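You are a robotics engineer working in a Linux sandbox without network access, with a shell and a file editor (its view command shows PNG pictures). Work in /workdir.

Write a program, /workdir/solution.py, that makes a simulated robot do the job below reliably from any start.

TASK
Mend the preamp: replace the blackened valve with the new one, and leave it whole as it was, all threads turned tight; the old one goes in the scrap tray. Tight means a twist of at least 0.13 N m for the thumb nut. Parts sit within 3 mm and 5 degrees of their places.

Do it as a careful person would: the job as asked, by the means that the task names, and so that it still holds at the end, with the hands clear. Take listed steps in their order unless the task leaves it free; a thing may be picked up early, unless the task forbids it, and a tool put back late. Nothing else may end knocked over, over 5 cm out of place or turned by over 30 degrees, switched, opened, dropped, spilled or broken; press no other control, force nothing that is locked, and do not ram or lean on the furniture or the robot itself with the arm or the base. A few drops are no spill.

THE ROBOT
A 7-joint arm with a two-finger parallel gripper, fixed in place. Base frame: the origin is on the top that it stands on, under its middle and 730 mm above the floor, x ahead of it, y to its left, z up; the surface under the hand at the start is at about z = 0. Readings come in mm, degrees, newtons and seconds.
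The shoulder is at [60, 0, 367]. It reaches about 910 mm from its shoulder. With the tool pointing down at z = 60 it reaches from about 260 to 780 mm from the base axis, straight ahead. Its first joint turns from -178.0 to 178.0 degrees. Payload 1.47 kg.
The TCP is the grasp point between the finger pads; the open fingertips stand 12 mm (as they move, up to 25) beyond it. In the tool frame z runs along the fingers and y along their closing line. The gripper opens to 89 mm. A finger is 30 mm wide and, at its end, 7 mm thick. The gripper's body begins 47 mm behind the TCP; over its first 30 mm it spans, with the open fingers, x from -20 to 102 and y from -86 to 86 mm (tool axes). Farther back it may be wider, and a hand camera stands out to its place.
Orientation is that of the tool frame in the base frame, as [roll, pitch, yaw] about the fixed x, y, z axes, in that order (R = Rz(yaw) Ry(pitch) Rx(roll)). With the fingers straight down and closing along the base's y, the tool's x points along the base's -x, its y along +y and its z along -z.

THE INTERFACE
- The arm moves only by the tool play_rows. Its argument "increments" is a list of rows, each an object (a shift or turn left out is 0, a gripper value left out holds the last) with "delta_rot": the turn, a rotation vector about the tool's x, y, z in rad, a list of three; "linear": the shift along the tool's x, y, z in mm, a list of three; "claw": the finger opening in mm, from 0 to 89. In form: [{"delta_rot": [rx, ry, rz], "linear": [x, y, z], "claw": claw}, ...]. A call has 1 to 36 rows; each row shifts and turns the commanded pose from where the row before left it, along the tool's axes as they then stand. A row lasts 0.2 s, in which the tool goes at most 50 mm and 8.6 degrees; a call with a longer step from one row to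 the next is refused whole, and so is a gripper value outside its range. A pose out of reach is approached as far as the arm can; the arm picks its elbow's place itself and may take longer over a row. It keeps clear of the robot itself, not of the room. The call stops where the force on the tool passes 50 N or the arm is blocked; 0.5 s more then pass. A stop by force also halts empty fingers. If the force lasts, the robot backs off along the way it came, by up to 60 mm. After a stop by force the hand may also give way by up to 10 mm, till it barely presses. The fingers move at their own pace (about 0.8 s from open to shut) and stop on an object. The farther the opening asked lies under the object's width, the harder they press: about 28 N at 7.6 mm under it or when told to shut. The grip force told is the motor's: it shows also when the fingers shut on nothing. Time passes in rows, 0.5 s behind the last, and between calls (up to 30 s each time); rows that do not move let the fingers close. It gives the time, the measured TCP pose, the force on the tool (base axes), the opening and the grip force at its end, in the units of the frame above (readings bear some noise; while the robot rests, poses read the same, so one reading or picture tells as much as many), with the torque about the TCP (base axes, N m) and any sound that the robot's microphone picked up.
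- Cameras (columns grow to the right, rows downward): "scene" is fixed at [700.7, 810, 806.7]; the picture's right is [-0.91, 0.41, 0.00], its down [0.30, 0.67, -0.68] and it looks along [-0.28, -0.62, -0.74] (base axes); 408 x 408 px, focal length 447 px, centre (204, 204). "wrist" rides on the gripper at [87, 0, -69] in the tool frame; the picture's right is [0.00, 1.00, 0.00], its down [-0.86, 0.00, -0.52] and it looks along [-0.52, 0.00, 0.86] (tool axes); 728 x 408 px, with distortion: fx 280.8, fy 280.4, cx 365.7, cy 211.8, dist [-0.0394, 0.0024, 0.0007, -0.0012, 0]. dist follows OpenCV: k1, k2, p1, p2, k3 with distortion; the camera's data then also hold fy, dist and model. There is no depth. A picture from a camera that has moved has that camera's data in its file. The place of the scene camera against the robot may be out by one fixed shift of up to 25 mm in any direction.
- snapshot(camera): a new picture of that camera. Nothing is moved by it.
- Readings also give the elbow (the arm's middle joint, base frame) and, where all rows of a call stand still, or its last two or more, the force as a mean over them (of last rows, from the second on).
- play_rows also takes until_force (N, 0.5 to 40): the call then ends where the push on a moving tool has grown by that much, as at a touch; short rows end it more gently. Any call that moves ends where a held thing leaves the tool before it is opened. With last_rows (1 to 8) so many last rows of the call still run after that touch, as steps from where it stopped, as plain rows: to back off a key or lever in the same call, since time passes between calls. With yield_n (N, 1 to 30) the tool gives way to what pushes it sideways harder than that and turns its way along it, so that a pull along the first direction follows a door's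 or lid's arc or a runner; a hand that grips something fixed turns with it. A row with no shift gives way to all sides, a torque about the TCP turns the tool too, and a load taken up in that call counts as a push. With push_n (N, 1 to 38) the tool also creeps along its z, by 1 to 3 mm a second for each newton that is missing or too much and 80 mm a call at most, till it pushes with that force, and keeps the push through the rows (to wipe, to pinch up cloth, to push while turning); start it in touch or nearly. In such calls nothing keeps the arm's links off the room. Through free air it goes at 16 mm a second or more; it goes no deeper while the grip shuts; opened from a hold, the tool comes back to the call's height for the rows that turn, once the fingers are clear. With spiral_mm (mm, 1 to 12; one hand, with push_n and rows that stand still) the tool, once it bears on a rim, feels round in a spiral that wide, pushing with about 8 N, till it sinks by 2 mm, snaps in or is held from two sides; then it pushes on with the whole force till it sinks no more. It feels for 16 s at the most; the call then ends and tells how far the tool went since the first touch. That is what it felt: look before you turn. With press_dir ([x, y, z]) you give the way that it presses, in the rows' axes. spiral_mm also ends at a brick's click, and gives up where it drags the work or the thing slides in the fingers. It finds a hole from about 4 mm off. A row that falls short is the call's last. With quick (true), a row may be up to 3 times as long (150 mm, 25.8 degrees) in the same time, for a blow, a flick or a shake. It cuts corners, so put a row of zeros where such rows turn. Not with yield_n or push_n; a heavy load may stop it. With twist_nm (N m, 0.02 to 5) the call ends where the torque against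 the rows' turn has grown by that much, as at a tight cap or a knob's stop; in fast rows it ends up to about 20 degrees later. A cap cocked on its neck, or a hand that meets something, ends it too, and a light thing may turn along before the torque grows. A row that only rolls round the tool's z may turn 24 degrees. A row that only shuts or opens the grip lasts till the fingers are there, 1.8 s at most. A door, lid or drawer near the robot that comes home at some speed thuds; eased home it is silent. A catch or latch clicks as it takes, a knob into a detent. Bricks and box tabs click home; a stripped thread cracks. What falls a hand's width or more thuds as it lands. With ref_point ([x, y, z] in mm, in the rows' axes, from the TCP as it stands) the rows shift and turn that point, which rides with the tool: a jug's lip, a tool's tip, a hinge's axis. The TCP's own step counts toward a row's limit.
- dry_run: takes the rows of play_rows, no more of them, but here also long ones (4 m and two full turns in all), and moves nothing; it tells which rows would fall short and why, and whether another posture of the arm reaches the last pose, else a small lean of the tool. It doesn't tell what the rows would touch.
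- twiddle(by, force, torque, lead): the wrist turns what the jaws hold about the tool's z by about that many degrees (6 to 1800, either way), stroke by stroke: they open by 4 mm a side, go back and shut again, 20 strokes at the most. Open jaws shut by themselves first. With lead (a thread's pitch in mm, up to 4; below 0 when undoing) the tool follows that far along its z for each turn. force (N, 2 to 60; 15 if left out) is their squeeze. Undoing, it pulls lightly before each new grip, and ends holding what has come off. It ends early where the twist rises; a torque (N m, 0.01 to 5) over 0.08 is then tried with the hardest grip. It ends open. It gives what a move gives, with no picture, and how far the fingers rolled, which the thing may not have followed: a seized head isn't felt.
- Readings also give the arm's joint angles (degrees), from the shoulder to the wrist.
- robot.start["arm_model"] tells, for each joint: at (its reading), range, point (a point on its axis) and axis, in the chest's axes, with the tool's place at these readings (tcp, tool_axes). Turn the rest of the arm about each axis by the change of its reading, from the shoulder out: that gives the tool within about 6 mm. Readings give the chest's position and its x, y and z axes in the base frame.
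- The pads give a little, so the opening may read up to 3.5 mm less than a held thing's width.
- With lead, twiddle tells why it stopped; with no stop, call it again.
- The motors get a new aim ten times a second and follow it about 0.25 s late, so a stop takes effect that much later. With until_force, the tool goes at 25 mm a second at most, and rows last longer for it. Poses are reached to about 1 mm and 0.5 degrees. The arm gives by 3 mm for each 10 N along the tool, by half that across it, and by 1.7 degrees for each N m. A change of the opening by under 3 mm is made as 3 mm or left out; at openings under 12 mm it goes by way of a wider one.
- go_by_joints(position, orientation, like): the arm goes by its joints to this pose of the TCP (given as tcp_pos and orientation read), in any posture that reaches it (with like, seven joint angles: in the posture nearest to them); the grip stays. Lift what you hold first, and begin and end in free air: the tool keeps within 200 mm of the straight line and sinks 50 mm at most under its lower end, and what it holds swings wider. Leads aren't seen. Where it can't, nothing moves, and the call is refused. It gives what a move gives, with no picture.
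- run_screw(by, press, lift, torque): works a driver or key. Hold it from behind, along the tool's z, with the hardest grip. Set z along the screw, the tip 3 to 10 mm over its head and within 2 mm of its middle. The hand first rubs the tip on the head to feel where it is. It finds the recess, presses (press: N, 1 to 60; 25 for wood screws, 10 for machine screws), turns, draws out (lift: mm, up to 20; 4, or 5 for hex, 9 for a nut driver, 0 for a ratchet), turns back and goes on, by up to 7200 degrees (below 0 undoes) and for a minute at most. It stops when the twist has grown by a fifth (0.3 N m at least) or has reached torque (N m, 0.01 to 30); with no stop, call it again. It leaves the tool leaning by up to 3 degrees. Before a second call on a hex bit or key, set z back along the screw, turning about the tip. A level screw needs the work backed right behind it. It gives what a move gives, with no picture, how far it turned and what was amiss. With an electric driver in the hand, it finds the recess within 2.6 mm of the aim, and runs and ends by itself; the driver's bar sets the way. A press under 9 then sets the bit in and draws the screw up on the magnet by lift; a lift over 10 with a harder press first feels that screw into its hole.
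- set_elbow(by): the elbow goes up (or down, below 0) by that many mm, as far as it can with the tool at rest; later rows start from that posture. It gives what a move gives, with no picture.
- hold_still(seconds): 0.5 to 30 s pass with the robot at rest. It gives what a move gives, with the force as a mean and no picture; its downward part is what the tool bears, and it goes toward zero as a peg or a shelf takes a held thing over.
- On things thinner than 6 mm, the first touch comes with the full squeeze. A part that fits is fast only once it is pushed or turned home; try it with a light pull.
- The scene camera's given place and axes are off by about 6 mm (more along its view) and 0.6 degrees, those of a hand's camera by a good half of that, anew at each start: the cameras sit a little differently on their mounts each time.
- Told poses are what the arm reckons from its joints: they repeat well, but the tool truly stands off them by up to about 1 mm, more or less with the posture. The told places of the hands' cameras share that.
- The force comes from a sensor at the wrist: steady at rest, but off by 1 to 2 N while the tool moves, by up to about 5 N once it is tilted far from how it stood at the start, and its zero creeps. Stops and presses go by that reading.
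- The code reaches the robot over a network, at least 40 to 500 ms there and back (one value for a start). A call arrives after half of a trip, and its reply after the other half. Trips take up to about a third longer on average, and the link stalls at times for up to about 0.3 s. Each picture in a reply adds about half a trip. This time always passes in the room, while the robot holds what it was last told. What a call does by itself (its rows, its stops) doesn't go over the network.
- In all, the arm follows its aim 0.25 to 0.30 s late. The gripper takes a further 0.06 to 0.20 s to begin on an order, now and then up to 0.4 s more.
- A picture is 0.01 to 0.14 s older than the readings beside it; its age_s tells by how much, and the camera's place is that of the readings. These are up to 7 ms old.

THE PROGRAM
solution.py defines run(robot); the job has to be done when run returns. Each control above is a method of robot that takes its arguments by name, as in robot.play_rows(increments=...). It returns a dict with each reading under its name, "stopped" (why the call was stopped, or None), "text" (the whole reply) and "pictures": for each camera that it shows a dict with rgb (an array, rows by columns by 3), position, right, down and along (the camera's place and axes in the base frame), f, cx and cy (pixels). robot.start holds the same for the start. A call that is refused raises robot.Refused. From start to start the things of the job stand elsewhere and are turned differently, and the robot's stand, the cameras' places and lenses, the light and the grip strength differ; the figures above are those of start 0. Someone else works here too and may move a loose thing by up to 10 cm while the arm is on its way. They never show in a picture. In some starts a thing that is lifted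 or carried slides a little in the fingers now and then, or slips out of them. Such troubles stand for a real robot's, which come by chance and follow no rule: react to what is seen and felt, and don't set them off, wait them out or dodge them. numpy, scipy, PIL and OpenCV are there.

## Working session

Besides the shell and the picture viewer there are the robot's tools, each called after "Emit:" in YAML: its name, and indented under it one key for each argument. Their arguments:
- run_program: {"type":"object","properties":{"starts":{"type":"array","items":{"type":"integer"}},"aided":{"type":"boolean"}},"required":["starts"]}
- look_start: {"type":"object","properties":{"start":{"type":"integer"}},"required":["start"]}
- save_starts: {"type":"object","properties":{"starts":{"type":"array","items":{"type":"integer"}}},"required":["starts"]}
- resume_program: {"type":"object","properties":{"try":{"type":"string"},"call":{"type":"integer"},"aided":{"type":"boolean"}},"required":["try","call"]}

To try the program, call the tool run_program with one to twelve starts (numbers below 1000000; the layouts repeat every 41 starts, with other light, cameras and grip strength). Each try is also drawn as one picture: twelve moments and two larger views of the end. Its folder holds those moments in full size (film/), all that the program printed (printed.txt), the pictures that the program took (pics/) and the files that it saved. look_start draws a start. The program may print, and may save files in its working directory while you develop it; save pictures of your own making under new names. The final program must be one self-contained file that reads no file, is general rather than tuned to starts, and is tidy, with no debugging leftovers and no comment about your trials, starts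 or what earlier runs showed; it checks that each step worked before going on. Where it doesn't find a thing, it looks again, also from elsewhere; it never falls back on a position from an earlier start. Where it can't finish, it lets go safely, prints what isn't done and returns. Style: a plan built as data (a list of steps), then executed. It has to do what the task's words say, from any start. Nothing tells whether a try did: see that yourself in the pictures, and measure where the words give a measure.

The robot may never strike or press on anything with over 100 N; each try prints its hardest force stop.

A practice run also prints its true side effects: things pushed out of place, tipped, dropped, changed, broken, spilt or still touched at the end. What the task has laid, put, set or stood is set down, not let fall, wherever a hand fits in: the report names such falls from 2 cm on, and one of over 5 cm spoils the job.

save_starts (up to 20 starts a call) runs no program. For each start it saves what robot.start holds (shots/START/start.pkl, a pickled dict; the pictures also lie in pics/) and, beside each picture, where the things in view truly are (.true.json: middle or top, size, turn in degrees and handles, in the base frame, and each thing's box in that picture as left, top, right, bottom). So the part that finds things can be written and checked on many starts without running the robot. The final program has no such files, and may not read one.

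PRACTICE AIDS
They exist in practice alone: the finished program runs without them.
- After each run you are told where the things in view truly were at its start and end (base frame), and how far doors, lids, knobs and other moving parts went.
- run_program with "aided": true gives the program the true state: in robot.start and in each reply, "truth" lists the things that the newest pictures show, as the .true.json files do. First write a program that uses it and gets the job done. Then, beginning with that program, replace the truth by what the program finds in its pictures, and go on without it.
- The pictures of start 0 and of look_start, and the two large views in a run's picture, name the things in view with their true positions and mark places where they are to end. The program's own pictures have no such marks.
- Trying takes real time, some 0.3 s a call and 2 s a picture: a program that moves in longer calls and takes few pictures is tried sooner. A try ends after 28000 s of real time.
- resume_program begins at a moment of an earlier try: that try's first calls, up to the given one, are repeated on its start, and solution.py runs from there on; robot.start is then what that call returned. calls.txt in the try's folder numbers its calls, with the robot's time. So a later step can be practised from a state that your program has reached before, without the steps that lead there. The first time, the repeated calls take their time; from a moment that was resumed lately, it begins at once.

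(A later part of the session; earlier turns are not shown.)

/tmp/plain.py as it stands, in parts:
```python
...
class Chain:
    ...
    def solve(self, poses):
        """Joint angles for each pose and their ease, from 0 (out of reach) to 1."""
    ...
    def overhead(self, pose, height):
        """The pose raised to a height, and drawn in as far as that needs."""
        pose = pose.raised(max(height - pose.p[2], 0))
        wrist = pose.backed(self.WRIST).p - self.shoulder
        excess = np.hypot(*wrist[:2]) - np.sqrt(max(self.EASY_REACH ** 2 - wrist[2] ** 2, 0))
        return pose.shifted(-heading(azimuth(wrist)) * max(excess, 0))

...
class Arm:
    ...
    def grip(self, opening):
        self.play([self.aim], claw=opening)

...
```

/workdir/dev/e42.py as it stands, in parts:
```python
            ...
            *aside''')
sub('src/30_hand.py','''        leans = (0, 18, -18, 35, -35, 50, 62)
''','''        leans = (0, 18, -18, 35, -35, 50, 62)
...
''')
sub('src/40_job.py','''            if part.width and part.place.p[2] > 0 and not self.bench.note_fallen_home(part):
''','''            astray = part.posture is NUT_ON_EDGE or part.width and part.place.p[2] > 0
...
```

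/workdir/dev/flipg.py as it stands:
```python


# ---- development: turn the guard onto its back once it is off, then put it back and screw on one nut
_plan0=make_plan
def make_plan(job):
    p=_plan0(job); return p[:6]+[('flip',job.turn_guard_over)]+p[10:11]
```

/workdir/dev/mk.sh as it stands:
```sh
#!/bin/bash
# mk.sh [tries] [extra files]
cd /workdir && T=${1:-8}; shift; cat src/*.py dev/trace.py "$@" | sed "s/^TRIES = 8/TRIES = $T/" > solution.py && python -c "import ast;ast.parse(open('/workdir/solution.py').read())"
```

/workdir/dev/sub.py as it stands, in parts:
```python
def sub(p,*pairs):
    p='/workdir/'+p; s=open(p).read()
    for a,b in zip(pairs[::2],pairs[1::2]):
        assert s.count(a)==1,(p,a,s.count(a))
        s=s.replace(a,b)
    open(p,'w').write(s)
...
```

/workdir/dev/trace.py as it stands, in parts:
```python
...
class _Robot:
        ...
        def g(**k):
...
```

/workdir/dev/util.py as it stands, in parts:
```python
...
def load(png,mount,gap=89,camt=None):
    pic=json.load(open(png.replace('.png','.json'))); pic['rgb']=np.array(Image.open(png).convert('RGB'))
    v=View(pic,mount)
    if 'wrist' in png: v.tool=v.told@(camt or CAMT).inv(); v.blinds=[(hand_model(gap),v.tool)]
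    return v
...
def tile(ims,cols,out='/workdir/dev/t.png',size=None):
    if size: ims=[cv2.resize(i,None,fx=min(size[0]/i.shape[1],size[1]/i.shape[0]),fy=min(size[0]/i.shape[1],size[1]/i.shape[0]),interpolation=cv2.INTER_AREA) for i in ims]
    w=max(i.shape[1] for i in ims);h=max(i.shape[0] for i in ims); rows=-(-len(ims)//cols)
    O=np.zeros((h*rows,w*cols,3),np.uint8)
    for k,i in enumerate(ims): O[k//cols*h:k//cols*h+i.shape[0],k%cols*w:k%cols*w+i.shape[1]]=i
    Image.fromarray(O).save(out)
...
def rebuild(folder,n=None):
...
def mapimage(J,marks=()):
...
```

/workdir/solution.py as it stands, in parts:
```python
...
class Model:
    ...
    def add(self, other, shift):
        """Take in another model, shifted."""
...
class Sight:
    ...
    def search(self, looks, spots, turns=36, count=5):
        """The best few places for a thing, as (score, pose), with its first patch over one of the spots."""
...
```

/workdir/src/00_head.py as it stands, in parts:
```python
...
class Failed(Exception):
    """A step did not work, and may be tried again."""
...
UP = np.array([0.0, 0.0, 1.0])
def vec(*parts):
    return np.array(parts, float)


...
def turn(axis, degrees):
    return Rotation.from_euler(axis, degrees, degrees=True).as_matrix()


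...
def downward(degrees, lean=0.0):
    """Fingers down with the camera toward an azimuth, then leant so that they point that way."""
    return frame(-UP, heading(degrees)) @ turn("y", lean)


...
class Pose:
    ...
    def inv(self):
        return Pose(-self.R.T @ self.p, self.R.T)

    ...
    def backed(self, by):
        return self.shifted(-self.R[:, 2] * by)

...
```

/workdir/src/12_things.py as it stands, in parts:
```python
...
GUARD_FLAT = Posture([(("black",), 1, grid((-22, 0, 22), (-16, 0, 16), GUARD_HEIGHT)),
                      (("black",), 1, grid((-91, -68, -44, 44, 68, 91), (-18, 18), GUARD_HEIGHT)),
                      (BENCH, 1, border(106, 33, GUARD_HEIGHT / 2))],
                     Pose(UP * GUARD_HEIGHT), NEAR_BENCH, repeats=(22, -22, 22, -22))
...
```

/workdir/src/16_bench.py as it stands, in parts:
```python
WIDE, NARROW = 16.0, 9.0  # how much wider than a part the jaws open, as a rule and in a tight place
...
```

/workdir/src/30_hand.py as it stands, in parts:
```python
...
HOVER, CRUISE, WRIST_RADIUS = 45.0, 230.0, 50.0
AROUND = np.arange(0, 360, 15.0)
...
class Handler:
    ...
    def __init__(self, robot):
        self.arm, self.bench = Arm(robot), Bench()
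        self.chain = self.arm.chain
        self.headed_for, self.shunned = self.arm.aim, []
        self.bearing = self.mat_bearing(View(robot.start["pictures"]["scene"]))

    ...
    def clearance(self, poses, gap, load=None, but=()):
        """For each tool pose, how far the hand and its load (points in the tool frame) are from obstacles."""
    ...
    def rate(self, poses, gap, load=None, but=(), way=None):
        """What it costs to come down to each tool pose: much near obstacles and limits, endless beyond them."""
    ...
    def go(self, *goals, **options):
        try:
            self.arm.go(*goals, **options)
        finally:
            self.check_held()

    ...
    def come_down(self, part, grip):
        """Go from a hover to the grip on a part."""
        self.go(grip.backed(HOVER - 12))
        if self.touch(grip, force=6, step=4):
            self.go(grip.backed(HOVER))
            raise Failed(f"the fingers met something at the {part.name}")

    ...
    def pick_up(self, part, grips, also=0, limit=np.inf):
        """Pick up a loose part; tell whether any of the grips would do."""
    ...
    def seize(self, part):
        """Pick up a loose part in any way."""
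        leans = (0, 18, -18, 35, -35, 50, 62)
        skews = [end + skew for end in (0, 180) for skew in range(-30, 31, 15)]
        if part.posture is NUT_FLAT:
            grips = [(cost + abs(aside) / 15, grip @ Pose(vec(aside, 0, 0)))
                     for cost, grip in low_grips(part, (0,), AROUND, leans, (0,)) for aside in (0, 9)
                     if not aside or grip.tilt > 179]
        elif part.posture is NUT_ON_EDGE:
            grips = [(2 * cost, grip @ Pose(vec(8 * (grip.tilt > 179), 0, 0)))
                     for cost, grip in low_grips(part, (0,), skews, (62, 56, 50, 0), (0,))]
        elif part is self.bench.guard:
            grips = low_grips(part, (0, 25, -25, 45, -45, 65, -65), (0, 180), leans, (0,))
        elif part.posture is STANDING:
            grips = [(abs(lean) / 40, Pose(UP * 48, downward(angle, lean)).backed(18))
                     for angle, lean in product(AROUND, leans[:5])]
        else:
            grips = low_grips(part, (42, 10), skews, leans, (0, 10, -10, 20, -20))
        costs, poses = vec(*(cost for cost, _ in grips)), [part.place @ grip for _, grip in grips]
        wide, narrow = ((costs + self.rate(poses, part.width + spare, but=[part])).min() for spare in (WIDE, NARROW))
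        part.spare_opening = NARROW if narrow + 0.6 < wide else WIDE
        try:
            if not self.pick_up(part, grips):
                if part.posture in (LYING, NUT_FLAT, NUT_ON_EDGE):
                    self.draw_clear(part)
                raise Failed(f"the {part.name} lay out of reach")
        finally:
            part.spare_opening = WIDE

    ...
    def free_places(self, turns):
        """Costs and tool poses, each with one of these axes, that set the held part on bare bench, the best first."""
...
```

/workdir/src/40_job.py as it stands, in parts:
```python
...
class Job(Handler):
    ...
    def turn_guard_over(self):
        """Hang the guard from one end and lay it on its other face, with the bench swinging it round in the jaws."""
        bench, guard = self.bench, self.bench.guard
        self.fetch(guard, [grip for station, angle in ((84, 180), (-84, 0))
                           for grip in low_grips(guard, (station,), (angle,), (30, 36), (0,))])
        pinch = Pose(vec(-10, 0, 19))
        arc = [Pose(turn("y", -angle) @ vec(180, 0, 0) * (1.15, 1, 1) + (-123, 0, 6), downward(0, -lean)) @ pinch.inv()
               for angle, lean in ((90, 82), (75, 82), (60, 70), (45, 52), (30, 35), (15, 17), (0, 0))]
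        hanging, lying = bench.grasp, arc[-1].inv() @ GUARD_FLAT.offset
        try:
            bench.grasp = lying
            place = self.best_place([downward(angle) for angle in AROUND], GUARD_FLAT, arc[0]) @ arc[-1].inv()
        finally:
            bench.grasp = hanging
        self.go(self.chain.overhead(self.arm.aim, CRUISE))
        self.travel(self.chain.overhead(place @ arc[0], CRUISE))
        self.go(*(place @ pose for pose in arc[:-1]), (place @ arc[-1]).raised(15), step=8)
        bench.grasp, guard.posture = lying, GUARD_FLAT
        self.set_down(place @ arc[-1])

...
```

```bash
cd /workdir && python3 - <<'E'
import sys; sys.path.insert(0,'dev')
from sub import sub
sub('src/40_job.py','''(30, 36), (0,))])
        pinch = Pose(vec(-10, 0, 19))
        arc = [Pose(turn("y", -angle) @ vec(180, 0, 0) * (1.15, 1, 1) + (-123, 0, 6), downward(0, -lean)) @ pinch.inv()
               for angle, lean in ((90, 82), (75, 82), (60, 70), (45, 52), (30, 35), (15, 17), (0, 0))]
''','''(62, 56), (0,))])
        pinch = Pose(vec(-12, 0, 17))
        arc = [Pose(turn("y", -angle) @ vec(180, 0, 0) * (1.15, 1, 1) + (-123, 0, 6), downward(0, -min(angle, 55)))
               @ pinch.inv() for angle in range(75, -1, -15)]
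''')
sub('src/30_hand.py','''self.headed_for, self.shunned = self.arm.aim, []''','''self.headed_for, self.shunned, self.bumps = self.arm.aim, [], []''',
'''            self.go(grip.backed(HOVER))
            raise Failed(f"the fingers met something''','''            self.bumps.append(grip.p)
            self.go(grip.backed(HOVER))
            raise Failed(f"the fingers met something''',
'''        costs, poses = vec(*(cost for cost, _ in grips)), [part.place @ grip for _, grip in grips]
        wide, narrow = ((costs + self.rate(poses, part.width + spare, but=[part])).min() for spare in (WIDE, NARROW))
''','''        poses = [part.place @ grip for _, grip in grips]
        bumps = vec(*(2 * sum(np.linalg.norm(pose.p - bump) < 30 for bump in self.bumps) for pose in poses))
        costs = vec(*(cost for cost, _ in grips)) + bumps
        wide, narrow = ((costs + self.rate(poses, part.width + spare, but=[part])).min() for spare in (WIDE, NARROW))
''','''            if not self.pick_up(part, grips):
                if part.posture in''','''            if not self.pick_up(part, grips, bumps):
                if part.posture in''')
E
grep -n "^def vec" -A3 src/00_head.py; dev/mk.sh 8 dev/flipg.py
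```

```text
28:def vec(*parts):
29-    return np.array(parts, float)
30-
31-
```

Emit:
run_program:
  starts: [176,425,430,420,411,414]

```text
start 176: the program ran to its end; ended at 464 s after 259 calls; force stops 0; side effects: none; picture: runs/068_start176/film.png
truly, at the start (base frame, mm): valve preamp middle [559.0, 398.0, 58.0], turned 171.0 degrees; valve guard middle [562.0, 416.0, 100.0], turned 171.0 degrees; valve middle [592.0, 411.0, 61.0], turned 171.0 degrees; valve middle [705.0, 211.0, 15.0], turned 91.0 degrees; thumb nut middle [643.0, 403.0, 112.0], turned 171.0 degrees; thumb nut middle [481.0, 429.0, 112.0], turned 171.0 degrees; blackened valve middle [533.0, 421.0, 61.0], turned 171.0 degrees; scrap tray top [517.0, 161.0, 4.0], turned -135.0 degrees; scrap tray middle [517.0, 161.0, 13.0], turned -135.0 degrees
truly, at the end (base frame, mm): valve preamp middle [559.0, 398.0, 58.0], turned 171.0 degrees; valve guard middle [563.0, 416.0, 100.0], turned -9.0 degrees; valve middle [592.0, 411.0, 61.0], turned 171.0 degrees; valve middle [705.0, 211.0, 15.0], turned 91.0 degrees; thumb nut middle [431.0, 270.0, 7.0], turned -15.0 degrees; thumb nut middle [396.0, 414.0, 7.0], turned 20.0 degrees; blackened valve middle [533.0, 421.0, 61.0], turned 171.0 degrees; scrap tray top [517.0, 161.0, 4.0], turned -135.0 degrees; valve block middle [751.0, 331.0, 10.0], turned -135.0 degrees; scrap tray middle [517.0, 161.0, 13.0], turned -135.0 degrees; preamp leaflet middle [774.0, 58.0, 133.0], turned -134.0 degrees
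Trying to put the guard back: the guard doesn't lie as it did.
The preamp is mended.

start 425: the program ran to its end; ended at 870 s after 418 calls; force stops 0; side effects: none; picture: runs/068_start425/film.png
truly, at the start (base frame, mm): valve preamp middle [524.0, 371.0, 58.0], turned -155.0 degrees; valve guard middle [516.0, 388.0, 100.0], turned -155.0 degrees; valve middle [543.0, 401.0, 61.0], turned -155.0 degrees; valve middle [649.0, 501.0, 15.0], turned 130.0 degrees; thumb nut middle [590.0, 423.0, 112.0], turned -155.0 degrees; thumb nut middle [442.0, 352.0, 112.0], turned -155.0 degrees; blackened valve middle [489.0, 375.0, 61.0], turned -155.0 degrees; scrap tray top [690.0, 252.0, 4.0], turned -137.0 degrees
truly, at the end (base frame, mm): valve preamp middle [524.0, 371.0, 58.0], turned -154.0 degrees; valve guard middle [576.0, 198.0, 5.0], turned -75.0 degrees; valve middle [543.0, 401.0, 61.0], turned -154.0 degrees; valve middle [649.0, 501.0, 15.0], turned 130.0 degrees; thumb nut middle [487.0, 504.0, 7.0], turned 42.0 degrees; thumb nut middle [360.0, 378.0, 7.0], turned 56.0 degrees; blackened valve middle [489.0, 375.0, 61.0], turned -154.0 degrees; scrap tray top [690.0, 252.0, 4.0], turned -137.0 degrees; noise module middle [530.0, 68.0, 26.0], turned -138.0 degrees; scrap tray middle [690.0, 252.0, 13.0], turned -137.0 degrees; preamp leaflet middle [855.0, 130.0, 133.0], turned -131.0 degrees; modular synth case middle [351.0, 2.0, 22.0], turned -135.0 degrees
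Trying to flip: there is no room to set the guard down.
Trying to flip: there is no room to set the guard down.
Trying to flip: there is no room to set the guard down.
Trying to flip: there is no room to set the guard down.
Trying to flip: there is no room to set the guard down.
Trying to flip: there is no room to set the guard down.
Trying to flip: there is no room to set the guard down.
Trying to flip: the guard slipped out of the jaws.
Not done: flip; put the guard back.

start 430: the program ran to its end; ended at 734 s after 428 calls; force stops 0; side effects: none; picture: runs/068_start430/film.png
truly, at the start (base frame, mm): valve preamp middle [550.0, 286.0, 58.0], turned -107.0 degrees; valve guard middle [533.0, 291.0, 100.0], turned -107.0 degrees; valve middle [542.0, 320.0, 61.0], turned -107.0 degrees; valve middle [638.0, 464.0, 15.0], turned -116.0 degrees; thumb nut middle [557.0, 370.0, 112.0], turned -107.0 degrees; thumb nut middle [509.0, 213.0, 112.0], turned -107.0 degrees; blackened valve middle [524.0, 262.0, 61.0], turned -107.0 degrees; scrap tray top [636.0, 106.0, 4.0], turned -135.0 degrees; modular synth case middle [387.0, -33.0, 22.0], turned -135.0 degrees; modular synth leaflet middle [547.0, -278.0, 133.0], turned -135.0 degrees; noise module middle [566.0, 33.0, 26.0], turned -138.0 degrees; scrap tray middle [636.0, 106.0, 13.0], turned -135.0 degrees; screw block middle [281.0, -245.0, 8.0], turned -135.0 degrees
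truly, at the end (base frame, mm): valve preamp middle [550.0, 286.0, 58.0], turned -107.0 degrees; valve guard middle [685.0, 198.0, 5.0], turned -60.0 degrees; valve middle [541.0, 320.0, 61.0], turned -107.0 degrees; valve middle [638.0, 464.0, 15.0], turned -116.0 degrees; thumb nut middle [504.0, 450.0, 7.0], turned 75.0 degrees; thumb nut middle [432.0, 324.0, 7.0], turned 111.0 degrees; blackened valve middle [524.0, 263.0, 61.0], turned -107.0 degrees; scrap tray top [636.0, 106.0, 4.0], turned -135.0 degrees; preamp leaflet middle [870.0, 62.0, 133.0], turned -133.0 degrees; scrap tray middle [636.0, 106.0, 13.0], turned -135.0 degrees; noise module middle [566.0, 33.0, 26.0], turned -138.0 degrees; valve block middle [857.0, 367.0, 10.0], turned -135.0 degrees
Trying to flip: there is no room to set the guard down.
Trying to flip: there is no room to set the guard down.
Trying to flip: there is no room to set the guard down.
Trying to flip: there is no room to set the guard down.
Trying to flip: there is no room to set the guard down.
Trying to flip: there is no room to set the guard down.
Trying to flip: there is no room to set the guard down.
Trying to flip: there is no room to set the guard down.
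Not done: flip; put the guard back.

start 420: the program ran to its end; ended at 531 s after 307 calls; force stops 0; side effects: none; picture: runs/068_start420/film.png
truly, at the start (base frame, mm): valve preamp middle [129.0, 612.0, 58.0], turned -82.0 degrees; valve guard middle [111.0, 609.0, 100.0], turned -82.0 degrees; valve middle [107.0, 639.0, 61.0], turned -82.0 degrees; valve middle [282.0, 747.0, 15.0], turned -141.0 degrees; thumb nut middle [99.0, 690.0, 112.0], turned -82.0 degrees; thumb nut middle [123.0, 528.0, 112.0], turned -82.0 degrees; blackened valve middle [115.0, 579.0, 61.0], turned -82.0 degrees; scrap tray top [206.0, 401.0, 4.0], turned -45.0 degrees; scrap tray middle [206.0, 401.0, 13.0], turned -45.0 degrees; noise module middle [377.0, 223.0, 26.0], turned -93.0 degrees
truly, at the end (base frame, mm): valve preamp middle [129.0, 612.0, 58.0], turned -82.0 degrees; valve guard middle [111.0, 609.0, 100.0], turned -82.0 degrees; valve middle [107.0, 639.0, 61.0], turned -82.0 degrees; valve middle [282.0, 747.0, 15.0], turned -141.0 degrees; thumb nut middle [270.0, 576.0, 7.0], turned 152.0 degrees; thumb nut middle [73.0, 433.0, 7.0], turned 153.0 degrees; blackened valve middle [115.0, 579.0, 61.0], turned -82.0 degrees; scrap tray middle [206.0, 401.0, 13.0], turned -45.0 degrees; valve block middle [347.0, 665.0, 10.0], turned -90.0 degrees; preamp leaflet middle [530.0, 484.0, 133.0], turned -93.0 degrees
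Trying to put the guard back: the guard doesn't lie as it did.
Trying to put the guard back: the guard slipped out of the jaws.
The preamp is mended.

start 411: the program ran to its end; ended at 595 s after 329 calls; force stops 0; side effects: none; picture: runs/068_start411/film.png
truly, at the start (base frame, mm): valve preamp middle [451.0, 250.0, 58.0], turned -146.0 degrees; valve guard middle [441.0, 265.0, 100.0], turned -146.0 degrees; valve middle [466.0, 281.0, 61.0], turned -146.0 degrees; valve middle [572.0, 70.0, 15.0], turned -62.0 degrees; thumb nut middle [510.0, 310.0, 112.0], turned -146.0 degrees; thumb nut middle [373.0, 219.0, 112.0], turned -146.0 degrees; blackened valve middle [416.0, 248.0, 61.0], turned -146.0 degrees; scrap tray top [495.0, -35.0, 4.0], turned -135.0 degrees; scrap tray middle [495.0, -35.0, 13.0], turned -135.0 degrees; noise module middle [424.0, -109.0, 26.0], turned -138.0 degrees; preamp leaflet middle [719.0, -94.0, 133.0], turned -134.0 degrees; valve block middle [716.0, 225.0, 10.0], turned -135.0 degrees
truly, at the end (base frame, mm): valve preamp middle [451.0, 250.0, 58.0], turned -146.0 degrees; valve guard middle [442.0, 265.0, 100.0], turned -146.0 degrees; valve middle [466.0, 281.0, 61.0], turned -146.0 degrees; valve middle [572.0, 70.0, 15.0], turned -62.0 degrees; thumb nut middle [611.0, 360.0, 7.0], turned 1.0 degrees; thumb nut middle [377.0, 343.0, 7.0], turned 40.0 degrees; blackened valve middle [416.0, 248.0, 61.0], turned -146.0 degrees; scrap tray top [495.0, -35.0, 4.0], turned -135.0 degrees; valve block middle [716.0, 225.0, 10.0], turned -135.0 degrees; scrap tray middle [495.0, -35.0, 13.0], turned -135.0 degrees; noise module middle [424.0, -109.0, 26.0], turned -138.0 degrees
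Trying to take off the left thumb nut: the left thumb nut slipped out of the jaws.
Trying to put the guard back: the guard doesn't lie as it did.
The preamp is mended.

start 414: the program ran to its end; ended at 440 s after 267 calls; force stops 0; side effects: none; picture: runs/068_start414/film.png
truly, at the start (base frame, mm): valve preamp middle [637.0, 146.0, 58.0], turned -136.0 degrees; valve guard middle [625.0, 159.0, 100.0], turned -136.0 degrees; valve middle [646.0, 180.0, 61.0], turned -136.0 degrees; valve middle [785.0, 377.0, 15.0], turned 101.0 degrees; thumb nut middle [684.0, 216.0, 112.0], turned -136.0 degrees; thumb nut middle [566.0, 103.0, 112.0], turned -136.0 degrees; blackened valve middle [603.0, 139.0, 61.0], turned -136.0 degrees; scrap tray top [430.0, 122.0, 4.0], turned 41.0 degrees; modular synth leaflet middle [406.0, -349.0, 133.0], turned -135.0 degrees; noise module middle [424.0, -38.0, 26.0], turned -138.0 degrees; modular synth case middle [245.0, -104.0, 22.0], turned -135.0 degrees; preamp leaflet middle [734.0, -7.0, 133.0], turned -134.0 degrees; screw block middle [139.0, -316.0, 8.0], turned -135.0 degrees
truly, at the end (base frame, mm): valve preamp middle [637.0, 147.0, 58.0], turned -136.0 degrees; valve guard middle [625.0, 159.0, 100.0], turned -136.0 degrees; valve middle [646.0, 180.0, 61.0], turned -136.0 degrees; valve middle [785.0, 377.0, 15.0], turned 101.0 degrees; thumb nut middle [612.0, 306.0, 7.0], turned 83.0 degrees; thumb nut middle [522.0, 198.0, 7.0], turned 76.0 degrees; blackened valve middle [603.0, 139.0, 61.0], turned -136.0 degrees; scrap tray top [430.0, 122.0, 4.0], turned 41.0 degrees; preamp leaflet middle [734.0, -7.0, 133.0], turned -134.0 degrees; valve block middle [715.0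, 296.0, 10.0], turned -135.0 degrees; scrap tray middle [430.0, 122.0, 13.0], turned 41.0 degrees; noise module middle [424.0, -38.0, 26.0], turned -138.0 degrees
Trying to flip: the guard slipped out of the jaws.
The preamp is mended.
```

```bash
cd /workdir && cat dev/q40.py | head -40; cat dev/trace.py | head -70
```

```text
import sys; sys.path.insert(0,'dev')
from util import *
from multiprocessing import Pool
M=[guard_model(),guard_model(-7.7)]
def one(d):
    try: V=runviews(d)
    except Exception as e: return []
    t=open(d+'/trace.txt').read().split('\n'); ns=[]; last=None
    for l in t:
        if l.endswith(' look'): last=int(l.split()[0][1:])
        if l.startswith('   seen guard True'): ns.append((last,[float(x) for x in l.replace('[',' ').replace(']',' ').split()[3:7]]))
    out=[]
    for n,(x,y,z,yaw) in ns:
        if n not in V or z>20: continue
        v=V[n]; p=flat_pose((x,y),yaw,10.1)
        if np.linalg.norm(v.tool.p-p.p)>260: continue
        G=[p@flat_pose((a,b),0) for a in (0,4,-4,8,-8) for b in (0,)]
        r=[best_fit([v],m,G,NEAR_BENCH) for m in M]
        out.append((d.split('/')[-1],n,round(np.linalg.norm(v.tool.p-p.p)),round(r[0][1],2),round(r[1][1],2),round(r[0][0].p[2],1),round(r[1][0].p[2],1)))
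    return out
if __name__=='__main__':
    D=[os.path.dirname(f) for f in sorted(glob.glob('/workdir/runs/0[4-6]*/views.pkl'))]
    D=D[::-1]; R=[x for o in Pool(2).map(one,D) for x in o]
    R.sort(key=lambda r:r[3]-r[4]); print(len(R))
    for r in R[:16]: print(*r)
    a=np.array([r[3:5] for r in R]); print(np.percentile(a,[5,25,50,75,95],axis=0))


# ---- development trace
import pickle as _pk, time as _tm, traceback as _tb
_LOG=open('trace.txt','w'); _TRUTH=[]; _VIEWS=[]
def L(*a):
    _LOG.write(' '.join(np.array2string(x,precision=2,suppress_small=True) if isinstance(x,np.ndarray) else f'{x:.2f}' if isinstance(x,float) else str(x) for x in a)+'\n'); _LOG.flush()
class _Robot:
    def __init__(s,r): s.r=r; s.start=r.start; s.Refused=r.Refused; s.n=0
    def __getattr__(s,name):
        f=getattr(s.r,name)
        def g(**k):
            s.n+=1
            try: o=f(**k)
            except s.Refused as e:
                L(f'#{s.n} REFUSED',e,{a:np.round(b).tolist() for a,b in k.items() if a!='increments'},'from',s.q); raise
            s.q=o.get('joint angles')
            if o.get('truth'): _TRUTH[:]=o['truth']
            if name=='snapshot': L(f'#{s.n} look'); return o
            if name=='hold_still': return o
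            x=o['text'].split('chest axes')[-1].split('\n')[1:]
            opts={a:b for a,b in k.items() if a not in('increments','position','orientation','like','camera')}
            import sys; fr=sys._getframe(1); st=[]
            while fr and len(st)<12:
                if fr.f_code.co_name not in('play','go','move','call','carry_out','run','g','w','<module>','_run0'): st.append(fr.f_code.co_name)
                if fr.f_code.co_name=='carry_out': break
                fr=fr.f_back
            L(f'#{s.n}',o['t'],'<'.join(st[:3]),opts or '',o['tcp_pos'],'az',round(wrap(o['orientation'][2]),1),'q7',round(o['joint angles'][6]),'F',o['wrist_force'],'Mz',o['moment'][2],*(['tilt',np.degrees(Rotation.from_euler('xyz',o['orientation'],degrees=True).as_matrix()[:2,2]),'M',o['moment'][:2]] if 'push_home' in st else []),'gap',o['finger_gap'],'STOP '+o['stopped'][:110] if o['stopped'] else '',' | '.join(l[:160] for l in x if l and not l.startswith(('mean','picture','stopped'))))
            if o.get('truth'): _TRUTH[:]=o['truth']
            return o
        return g
def _wrap(cls,name,after):
    f=getattr(cls,name)
    def w(s,*a,**k):
        r=f(s,*a,**k); after(s,r,*a); return r
    setattr(cls,name,w)
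def _truth(part):
    p=part.pose((0,0,25)) if 'valve' in part.name else part.pose((0,18,0)) if part.name=='preamp' else part.pose.p
    c=[t for t in _TRUTH if part.name.split()[-1] in t['name'].split()[-1:]]
    if not c: return ''
    t=min(c,key=lambda t:np.linalg.norm(np.array(t.get('centre',t.get('top')))[:2]-p[:2]))
    return f"err {np.round(p[:2]-t.get('centre',t.get('top'))[:2],1)} true z {t.get('centre',t.get('top'))[2]} yaw {t['yaw']} tilt {t.get('tilt')}"
def _seen(s,r,part,*a): L('   seen',part.name,r,*((part.pose.p,part.pose.yaw,_truth(part)) if r else ()))
_wrap(Bench,'spot',_seen); _wrap(Bench,'confirm',_seen)
_wrap(Handler,'check_grasp',lambda s,r,v,*a:L('   grasp',s.bench.grasp.p,np.degrees(Rotation.from_matrix(s.bench.grasp.R).as_euler('xyz')),'vs home',*([s.bench.home(s.bench.held).local((v.tool@s.bench.grasp).p)] if a else [])))
_wrap(Handler,'hold',lambda s,r,*a:L('   hold',s.bench.grasp.p,np.degrees(Rotation.from_matrix(s.bench.grasp.R).as_euler('xyz'))))
def _keep(s,v):
    b=s.bench; _VIEWS.append(dict(n=s.arm.robot.n,told=(v.told.p,v.told.R),mount=v.mount.copy(),tool=(v.tool.p,v.tool.R),gap=s.arm.gap,wood=b.wood,truth=list(_TRUTH),held=b.held and b.held.name,grasp=b.held and (b.grasp.p,b.grasp.R),
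        parts={p.name:(p.fitted,p.pose and (p.pose.p,p.pose.R)) for p in b.parts}))
_wrap(Handler,'look',_keep)
_fit0=fit; _best0=best_fit; _quiet=[0]
def _say(tag,model,pose,r): L('  ',tag,len(model.points),'match',float(r[1]),'moved',r[0].p-pose.p,np.degrees(turn_between(pose.R,r[0].R)))
def fit(views,model,pose,*a,**k):
    r=_fit0(views,model,pose,*a,**k)
    if _quiet[0]: _quiet[0]+=1
    else: _say('fit',model,pose,r)
    return r
def best_fit(views,model,gs,*a,**k):
    _quiet[0]=1; r=_best0(views,model,gs,*a,**k); _say(f'best({_quiet[0]-1})',model,gs[0],r); _quiet[0]=0; return r
_search0=Sight.search
def _search(s,*a,**k):
    r=_search0(s,*a,**k); L('   search',[(round(x[0],2),np.round(x[1].p[:2]).astype(int).tolist()) for x in r]); return r
Sight.search=_search
_sound0=soundness
def soundness(v,p):
    r=_sound0(v,p); L('   sound',r); return r
_stripe0=stripe_angle
def stripe_angle(v,p):
    r=_stripe0(v,p); L('   stripe',r,None if r is None else wrap(r+p.yaw),[(t['yaw']) for t in _TRUTH if t['name']=='valve']); return r
_carry0=carry_out
```

```bash
cd /workdir && cat dev/util.py; ls shots | tr '\n' ' '; sed -n 1,92p src/16_bench.py
```

```text
import glob,json,pickle,sys,os,numpy as np,cv2
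from PIL import Image
def source(): return ''.join(open(f).read() for f in sorted(glob.glob('/workdir/src/*.py')))
exec(compile(source(),'/workdir/solution.py','exec'),globals())
CAMT=Pose(vec(87.6,0.0,-69.4),np.column_stack([vec(0,1,0),vec(-0.857,0,-0.515),vec(-0.515,0,0.857)]))
def load(png,mount,gap=89,camt=None):
    pic=json.load(open(png.replace('.png','.json'))); pic['rgb']=np.array(Image.open(png).convert('RGB'))
    v=View(pic,mount)
    if 'wrist' in png: v.tool=v.told@(camt or CAMT).inv(); v.blinds=[(hand_model(gap),v.tool)]
    return v
def overlay(v,items,sc=3,crop=None,others=()):
    im=cv2.resize(np.clip(v.rgb*1.25,0,255).astype(np.uint8),None,fx=sc,fy=sc,interpolation=cv2.INTER_CUBIC)
    al=[]
    for m,pose in items:
        eye=pose.local(v.camera.p); P,T=m.edges(eye); W=pose(P)
        k=v.shows(W,owner=m)&~m.hides(eye,P)
        for o,w in others: k&=~o.hides(w.local(v.camera.p),w.local(W),1.0)
        uv=(v.project(W[k])+0.5)*sc-0.5; al.append(uv)
        for u in uv: cv2.circle(im,(int(round(u[0]*16)),int(round(u[1]*16))),16,(0,255,255),-1,cv2.LINE_AA,4)
    if crop=='auto':
        al=np.vstack(al)
        if len(al):
            lo=np.maximum(al.min(0)-30,0).astype(int); hi=(al.max(0)+30).astype(int); im=im[lo[1]:hi[1],lo[0]:hi[0]]
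    elif crop: im=im[crop[1]*sc:crop[3]*sc,crop[0]*sc:crop[2]*sc]
    return im
def tile(ims,cols,out='/workdir/dev/t.png',size=None):
    if size: ims=[cv2.resize(i,None,fx=min(size[0]/i.shape[1],size[1]/i.shape[0]),fy=min(size[0]/i.shape[1],size[1]/i.shape[0]),interpolation=cv2.INTER_AREA) for i in ims]
    w=max(i.shape[1] for i in ims);h=max(i.shape[0] for i in ims); rows=-(-len(ims)//cols)
    O=np.zeros((h*rows,w*cols,3),np.uint8)
    for k,i in enumerate(ims): O[k//cols*h:k//cols*h+i.shape[0],k%cols*w:k%cols*w+i.shape[1]]=i
    Image.fromarray(O).save(out)
np.set_printoptions(precision=2,suppress=True,linewidth=170)
def collected(folder):
    log,truth,cp,cR,az=pickle.load(open(folder+'/log.pkl','rb')); files=sorted(glob.glob(folder+'/pics/*wrist.png'))[1:]
    cam=Pose(cp,cR); mount=np.zeros(6); out={}
    for (tag,pic,gap,*_),f in zip(log,files):
        pic=dict(pic,rgb=np.array(Image.open(f).convert('RGB'))); v=View(pic,mount); v.tool=v.told@cam.inv(); v.blinds=[(hand_model(gap),v.tool)]; v.gap=gap
        out.setdefault(tag,[]).append(v)
    T={}
    for t in truth: T[t['name'] if not(t['name']=='valve' and t['centre'][2]<30) else 'spare']=flat_pose(t['centre'],t['yaw'])
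    T['preamp']=flat_pose(T['valve guard'].p,T['valve guard'].yaw)
    return out,T,mount
def dimfit(build,D0,groups,free,spans=(6,5,4,3,2,2,1.5,1.5),prior=2):
    "groups: list of [views, pose, slack6]"
    D=dict(D0); n=len(free); x=np.r_[[D[k] for k in free],np.zeros(6*len(groups))]; x0=x.copy()
    sl=np.r_[np.full(n,prior),np.concatenate([g[2] for g in groups])]
    def setx(x):
        D.update(zip(free,x[:n])); return build(type('D',(),D)),[g[1].nudged(x[n+6*i:n+6*i+6]) for i,g in enumerate(groups)]
    for span in spans:
        m,ps=setx(x); obs=[]
        for gi,g in enumerate(groups):
            for v in g[0]:
                A=ps[gi]; eye=A.local(v.camera.p); P,T=m.edges(eye); k=np.where(v.shows(A(P),span+2)&~m.hides(eye,P))[0]
                uv=v.project(A(P[k])); t=unit(v.project(A(P[k]+.01*T[k]))-uv); nn=t[:,::-1]*(1,-1); off,st=find_edges(v,uv,nn,span)
                obs.append((gi,v,k,uv+nn*off[:,None],nn,np.sqrt(np.clip((st-.15)/.6,0,1))))
        def res(x):
            m,ps=setx(x); r=[]
            for gi,v,k,q,nn,w in obs:
                A=ps[gi]; P,T=m.edges(A.local(v.camera.p)); r.append(w*((v.project(A(P[np.minimum(k,len(P)-1)]))-q)*nn).sum(1)/(0.3*span))
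            return np.concatenate(r+[(x-x0)/sl])
        r=res(x); J=np.stack([(res(x+1e-6*e)-r)/1e-6 for e in np.eye(len(x))],1); N=len(r)-len(x); d=np.zeros(len(x))
        for it in range(5):
            w=1/(1+(r+J@d)**2); w[N:]=1; d=-np.linalg.solve(J.T@(J*w[:,None]),J.T@(w*r))
        x=x+d
    print('res',np.median(np.abs(res(x)[:N]))*.3*span,{k:round(float(D[k]),2) for k in free})
    return setx(x)
def runviews(folder):
    R=pickle.load(open(folder+'/views.pkl','rb')); files=sorted(glob.glob(folder+'/pics/*wrist.png'),key=lambda f:int(os.path.basename(f).split('_')[0])); files=files[1:]; out={}
    models={'guard':guard_model(),'nut':nut_model(),'valve':valve_model(46,12)}
    for r,f in zip(R,files):
        pic=json.load(open(f.replace('.png','.json'))); pic['rgb']=np.array(Image.open(f).convert('RGB'))
        v=View(pic,r['mount']); v.told=Pose(*r['told']); v.tool=Pose(*r['tool']); v.blinds=[(hand_model(r['gap']),v.tool)]; v.r=r; v.file=f
        v.parts={k:(p[1] and Pose(*p[1])) for k,p in r['parts'].items()}; v.held=None
        if r['held']:
            v.held=models[r['held'].split()[-1]]; v.grasp=Pose(*r['grasp']); v.blinds.append((v.held,v.tool@v.grasp))
        out[r['n']]=v
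    return out
def rebuild(folder,n=None):
    "a Job as it stood at look n, with the ground of the last survey before it"
    V=runviews('/workdir/runs/'+folder); ns=sorted(V); n=max(k for k in ns if n is None or k<=n); v=V[n]
    st=pickle.load(open('/workdir/shots/0/start.pkl','rb'))
    class R: start=st
    J=Job(R()); b=J.bench; S=[k for k in ns if V[k].tool.p[2]>320 and k<=n]; S=[k for k in S if k>S[-1]-12]
    b.old.home=b.new.home=Pose(vec(30,0,36))
    def setparts(v):
        b.parts=[p for p in b.parts if p.name in v.r['parts']]
        for p in b.parts:
            fitted,pose=v.r['parts'][p.name]; p.fitted=fitted; p.pose=pose and Pose(*pose)
        b.set_fitted(b.guard,b.guard.fitted)
        for p in b.parts:
            if p.pose: p.posture=p.postures[0] if 'valve' not in p.name else STANDING if p.pose.tilt<30 else LYING
        b.held=next((p for p in b.parts if p.name==v.r['held']),None); b.grasp=v.held and v.grasp
    nxt=[k for k in ns if k>S[-1]]; setparts(V[nxt[0]] if nxt else v)
    b.wood=wood_hues([V[k] for k in S]); b.ground=Ground(Sight([V[k] for k in S],b.wood),b.things()); setparts(v)
    J.arm.aim=J.arm.pose=v.tool; J.arm.gap=v.r['gap']; J.views=[V[k] for k in S]; J.V=V
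    return J
def mapimage(J,marks=()):
    g=J.bench.ground; S=Sight(J.views,J.bench.wood)
    col=np.zeros((len(g.cells),3)); w=np.zeros(len(g.cells))
    for v in J.views:
        k=v.shows(g.cells)&(w==0); col[k]=v.colours(g.cells[k]); w[k]=1
    a=np.clip(g.mapped(col.T).transpose(1,2,0)*1.3,0,255); b=a*0.5
    b[...,0]+=np.clip(g.heights*1.5,0,127); b[...,2]+=(g.room>6)*120
    b[g.mapped(np.min([m.distance(p.local(g.cells+UP*5)) for m,p in J.bench.things()],0))<3]=255,255,0
    for m in marks: b[g.index(m)]=0,255,0
    for r in (310,670,780): b[g.index(circle(r,0,200)+J.chain.foot)]=255,255,255
    f=lambda x: cv2.resize(np.ascontiguousarray(x[220+20:220+190,220-60:220+150][::-1,::-1]).astype(np.uint8),None,fx=2.5,fy=2.5,interpolation=cv2.INTER_NEAREST)
    return [f(a),f(b)]
0 1 10 11 12 13 14 15 16 17 18 19 2 20 21 22 23 24 25 26 27 28 29 3 30 31 32 33 34 35 36 37 38 39 4 40 5 6 7 8 9 WIDE, NARROW = 16.0, 9.0  # how much wider than a part the jaws open, as a rule and in a tight place


@dataclass(eq=False)
class Part:
    """A thing of the job.  It is fitted at its home in the preamp, held, or loose at its pose."""
    name: str
    model: Model
    postures: list
    width: float = 0.0
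    home: Pose = None
    fitted: bool = False
    pose: Pose = None
    posture: Posture = None
    undone: float = 0.0
    missed: bool = True
    spare_opening: float = WIDE

    @property
    def opening(self):
        """How far the jaws open for it."""
        return self.width + self.spare_opening

    @property
    def place(self):
        return self.posture.place(self.pose)

    def posture_at(self, tilt):
        """The posture into which it settles from a tilt."""
        return min(self.postures, key=lambda posture: (abs(posture.offset.tilt - min(tilt, 180 - tilt)),
                                                       posture is not self.posture))

    def lay(self, pose):
        """Note that it lies on the bench under a pose."""
        self.posture = self.posture_at(pose.tilt)
        place = self.posture.place(pose)
        self.pose = flat_pose(place.p, place.yaw) @ self.posture.offset


class Bench:
    """What is known of the things on the bench and in the hand."""

    def __init__(self):
        self.preamp = Part("preamp", None, [])
        self.tray = Part("scrap tray", tray_model(), [TRAY_FLAT])
        self.guard = Part("guard", guard_model(), [GUARD_FLAT, GUARD_ON_BACK], 44, Pose(UP * GUARD_TOP), True)
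        self.nuts = [Part(f"{name} thumb nut", nut_model(), [NUT_FLAT, NUT_ON_EDGE], 19,
                          Pose(vec(x, 0, GUARD_TOP)), True) for name, x in (("left", -STUD), ("right", STUD))]
        self.old = Part("blackened valve", valve_model(50.2, 13.4), [LYING, STANDING], 27.6, None, True)
        self.new = Part("new valve", valve_model(46.0, 12.0), [LYING, STANDING], 27.6)
        self.parts = [self.preamp, self.tray, self.guard, *self.nuts, self.old, self.new]
        self.held = self.grasp = self.wood = self.ground = None
        self.set_fitted(self.guard, True)

    def set_fitted(self, part, fitted):
        """Note that a part is in the preamp or out of it, which changes the preamp's shape."""
        part.fitted, part.missed = fitted, False
        empty = [] if self.old.fitted or self.new.fitted else [np.sign(self.old.home.p[0])]
        nuts = [np.sign(nut.home.p[0]) for nut in self.nuts if nut.fitted]
        self.preamp.model = preamp_model(self.guard.fitted, nuts, empty)
        self.preamp.postures = [preamp_posture(self.guard.fitted)]

    def home(self, part):
        """Where a part sits when it is fitted."""
        return flat_pose(self.preamp.pose(part.home.p), self.preamp.pose.yaw, self.preamp.pose(part.home.p)[2])

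    def loose(self):
        return [part for part in self.parts if not part.fitted and part is not self.held]

    def note_scrapped(self, sight):
        """If the old valve is loose and something of its size is seen in the tray, count it as part of the tray."""
        if self.old in self.loose() and self.tray_is_filled(sight):
            self.parts.remove(self.old)
            self.tray.model = tray_model().box(-30, 30, -52, 52, 0, TRAY_FLOOR + 2 * BASE_RADIUS)

    def note_fallen_home(self, part):
        """Count a nut or the guard as fitted if it has fallen onto its studs; tell whether it has."""
        if part.posture in (GUARD_FLAT, NUT_FLAT):
            *aside, height = part.pose.p - self.home(part).p
            if np.linalg.norm(aside) < 3.5 and -4 < height < (3 if part is self.guard else 8):
                part.undone = np.clip(height * 360 / PITCH, 0, THREAD)
                self.set_fitted(part, True)
        return part.fitted

    def tray_is_filled(self, sight):
        inside = grid(np.arange(-36, 37, 4), np.arange(-56, 57, 4), TRAY_FLOOR + BASE_RADIUS)
        red, seen = sight.each(("red",), self.tray.pose(inside))
        return (seen - red > 0.8).sum() > 0.12 * max(seen.sum(), len(inside))

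    def things(self, but=()):
        return [(part.model, part.pose) for part in self.loose() if part.pose is not None and part not in but]
```

```bash
cd /workdir && cat > dev/q43.py <<'E'
import sys; sys.path.insert(0,'dev')
from util import *
ims=[]
for f in sys.argv[1:]:
    J=rebuild(f,200); b=J.bench; g=b.guard; b.held=g
    pinch = Pose(vec(-12, 0, 17))
    for top in (55,45):
        arc = [Pose(turn("y", -angle) @ vec(180, 0, 0) * (1.15, 1, 1) + (-123, 0, 6), downward(0, -min(angle, top))) @ pinch.inv() for angle in range(75, -1, -15)]
        b.grasp=arc[-1].inv()@GUARD_FLAT.offset
        P=J.free_places([downward(a) for a in AROUND]); poses=[p for _,p in P][:600]
        c1=J.rate(poses,g.opening,J.load(),way=UP*HOVER); 
        A=[p@arc[-1].inv()@arc[0] for p in poses]
        c2=J.rate(A,g.opening); e=J.chain.solve(A)[1]; eh=J.chain.solve([J.chain.overhead(p.backed(HOVER),CRUISE) for p in A])[1]
        print(f,top,len(P),np.isfinite(c1).sum(),np.isfinite(c2).sum(),(np.isfinite(c1+c2)).sum(),'ease ok',(e>0.08).sum(),(eh>0.08).sum(),'clear',(J.clearance(A,g.opening)>2.4).sum())
    ims+=mapimage(J,[(p@b.grasp).p for p in poses])
tile(ims,2)
E
OMP_NUM_THREADS=1 OPENBLAS_NUM_THREADS=1 python3 dev/q43.py 068_start425 068_start430
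```

```text
068_start425 55 2 0 0 0 ease ok 0 0 clear 2
068_start425 45 2 0 0 0 ease ok 0 0 clear 2
068_start430 55 1 0 0 0 ease ok 0 0 clear 1
068_start430 45 1 0 0 0 ease ok 0 1 clear 1
```

View /workdir/dev/t.png

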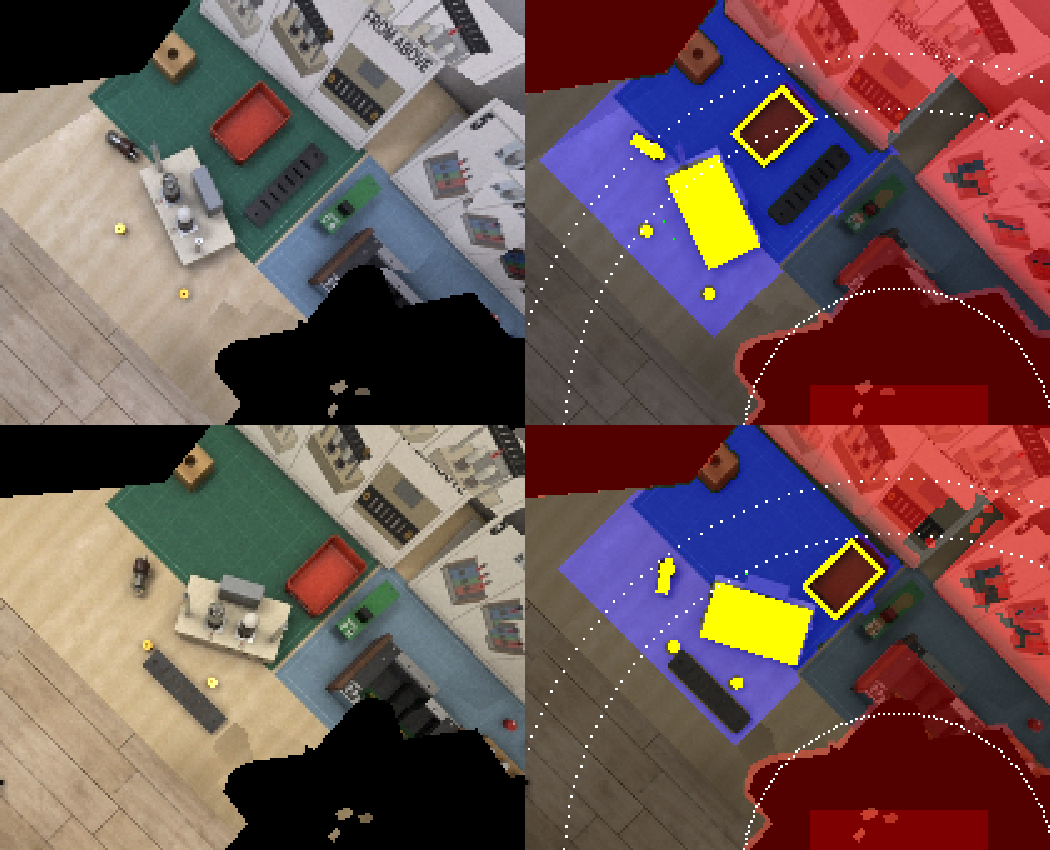

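```bash
cd /workdir && cat src/*.py > solution.py && awk 'length>120{print FILENAME": "FNR}' solution.py; python3 -m pyflakes solution.py 2>&1 | head; python3 - <<'E'
import ast,re
s=open('/workdir/solution.py').read(); t=ast.parse(s)
names=set()
for n in ast.walk(t):
    if isinstance(n,(ast.FunctionDef,ast.ClassDef)): names.add(n.name)
    if isinstance(n,ast.Assign):
        for x in n.targets:
            for y in ast.walk(x):
                if isinstance(y,ast.Name) and y.id.isupper(): names.add(y.id)
    if isinstance(n,(ast.Import,ast.ImportFrom)):
        for a in n.names: names.add((a.asname or a.name).split('.')[0])
print([n for n in names if len(re.findall(r'\b'+n+r'\b',s))<2])
print([l for l in s.split('\n') if re.search(r'open\(|pickle|truth|print\(|TODO|start \d|trial',l)])
E
wc -l solution.py; cp solution.py dev/final_069.py; sed -n 1,26p solution.py
```

```text
python3.13: No module named pyflakes
['run', '__matmul__', '__call__']
['            print(f"Trying to {name}: {trouble}.")', '            print("Not done: " + "; ".join(name for name, *_ in plan[number:]) + ".")', '    print("The preamp is mended.")']
2197 solution.py
"""Mend the valve preamp: nuts off, guard off, valves swapped, guard on, nuts tight.

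Things are found in the hand camera's pictures by fitting the edges of simple
models to them; the same fit calibrates the camera on its mount.  The job is a
list of steps (see make_plan), each of which checks its own result.
Lengths are in mm, angles in degrees unless they are rotation vectors.
"""
from contextlib import suppress
from dataclasses import dataclass, field, replace
from functools import cached_property
from itertools import product

import cv2
import numpy as np
from scipy import ndimage
from scipy.spatial.transform import Rotation


class Failed(Exception):
    """A step did not work, and may be tried again."""


# ------------------------------------------------------------------ geometry

UP = np.array([0.0, 0.0, 1.0])
```

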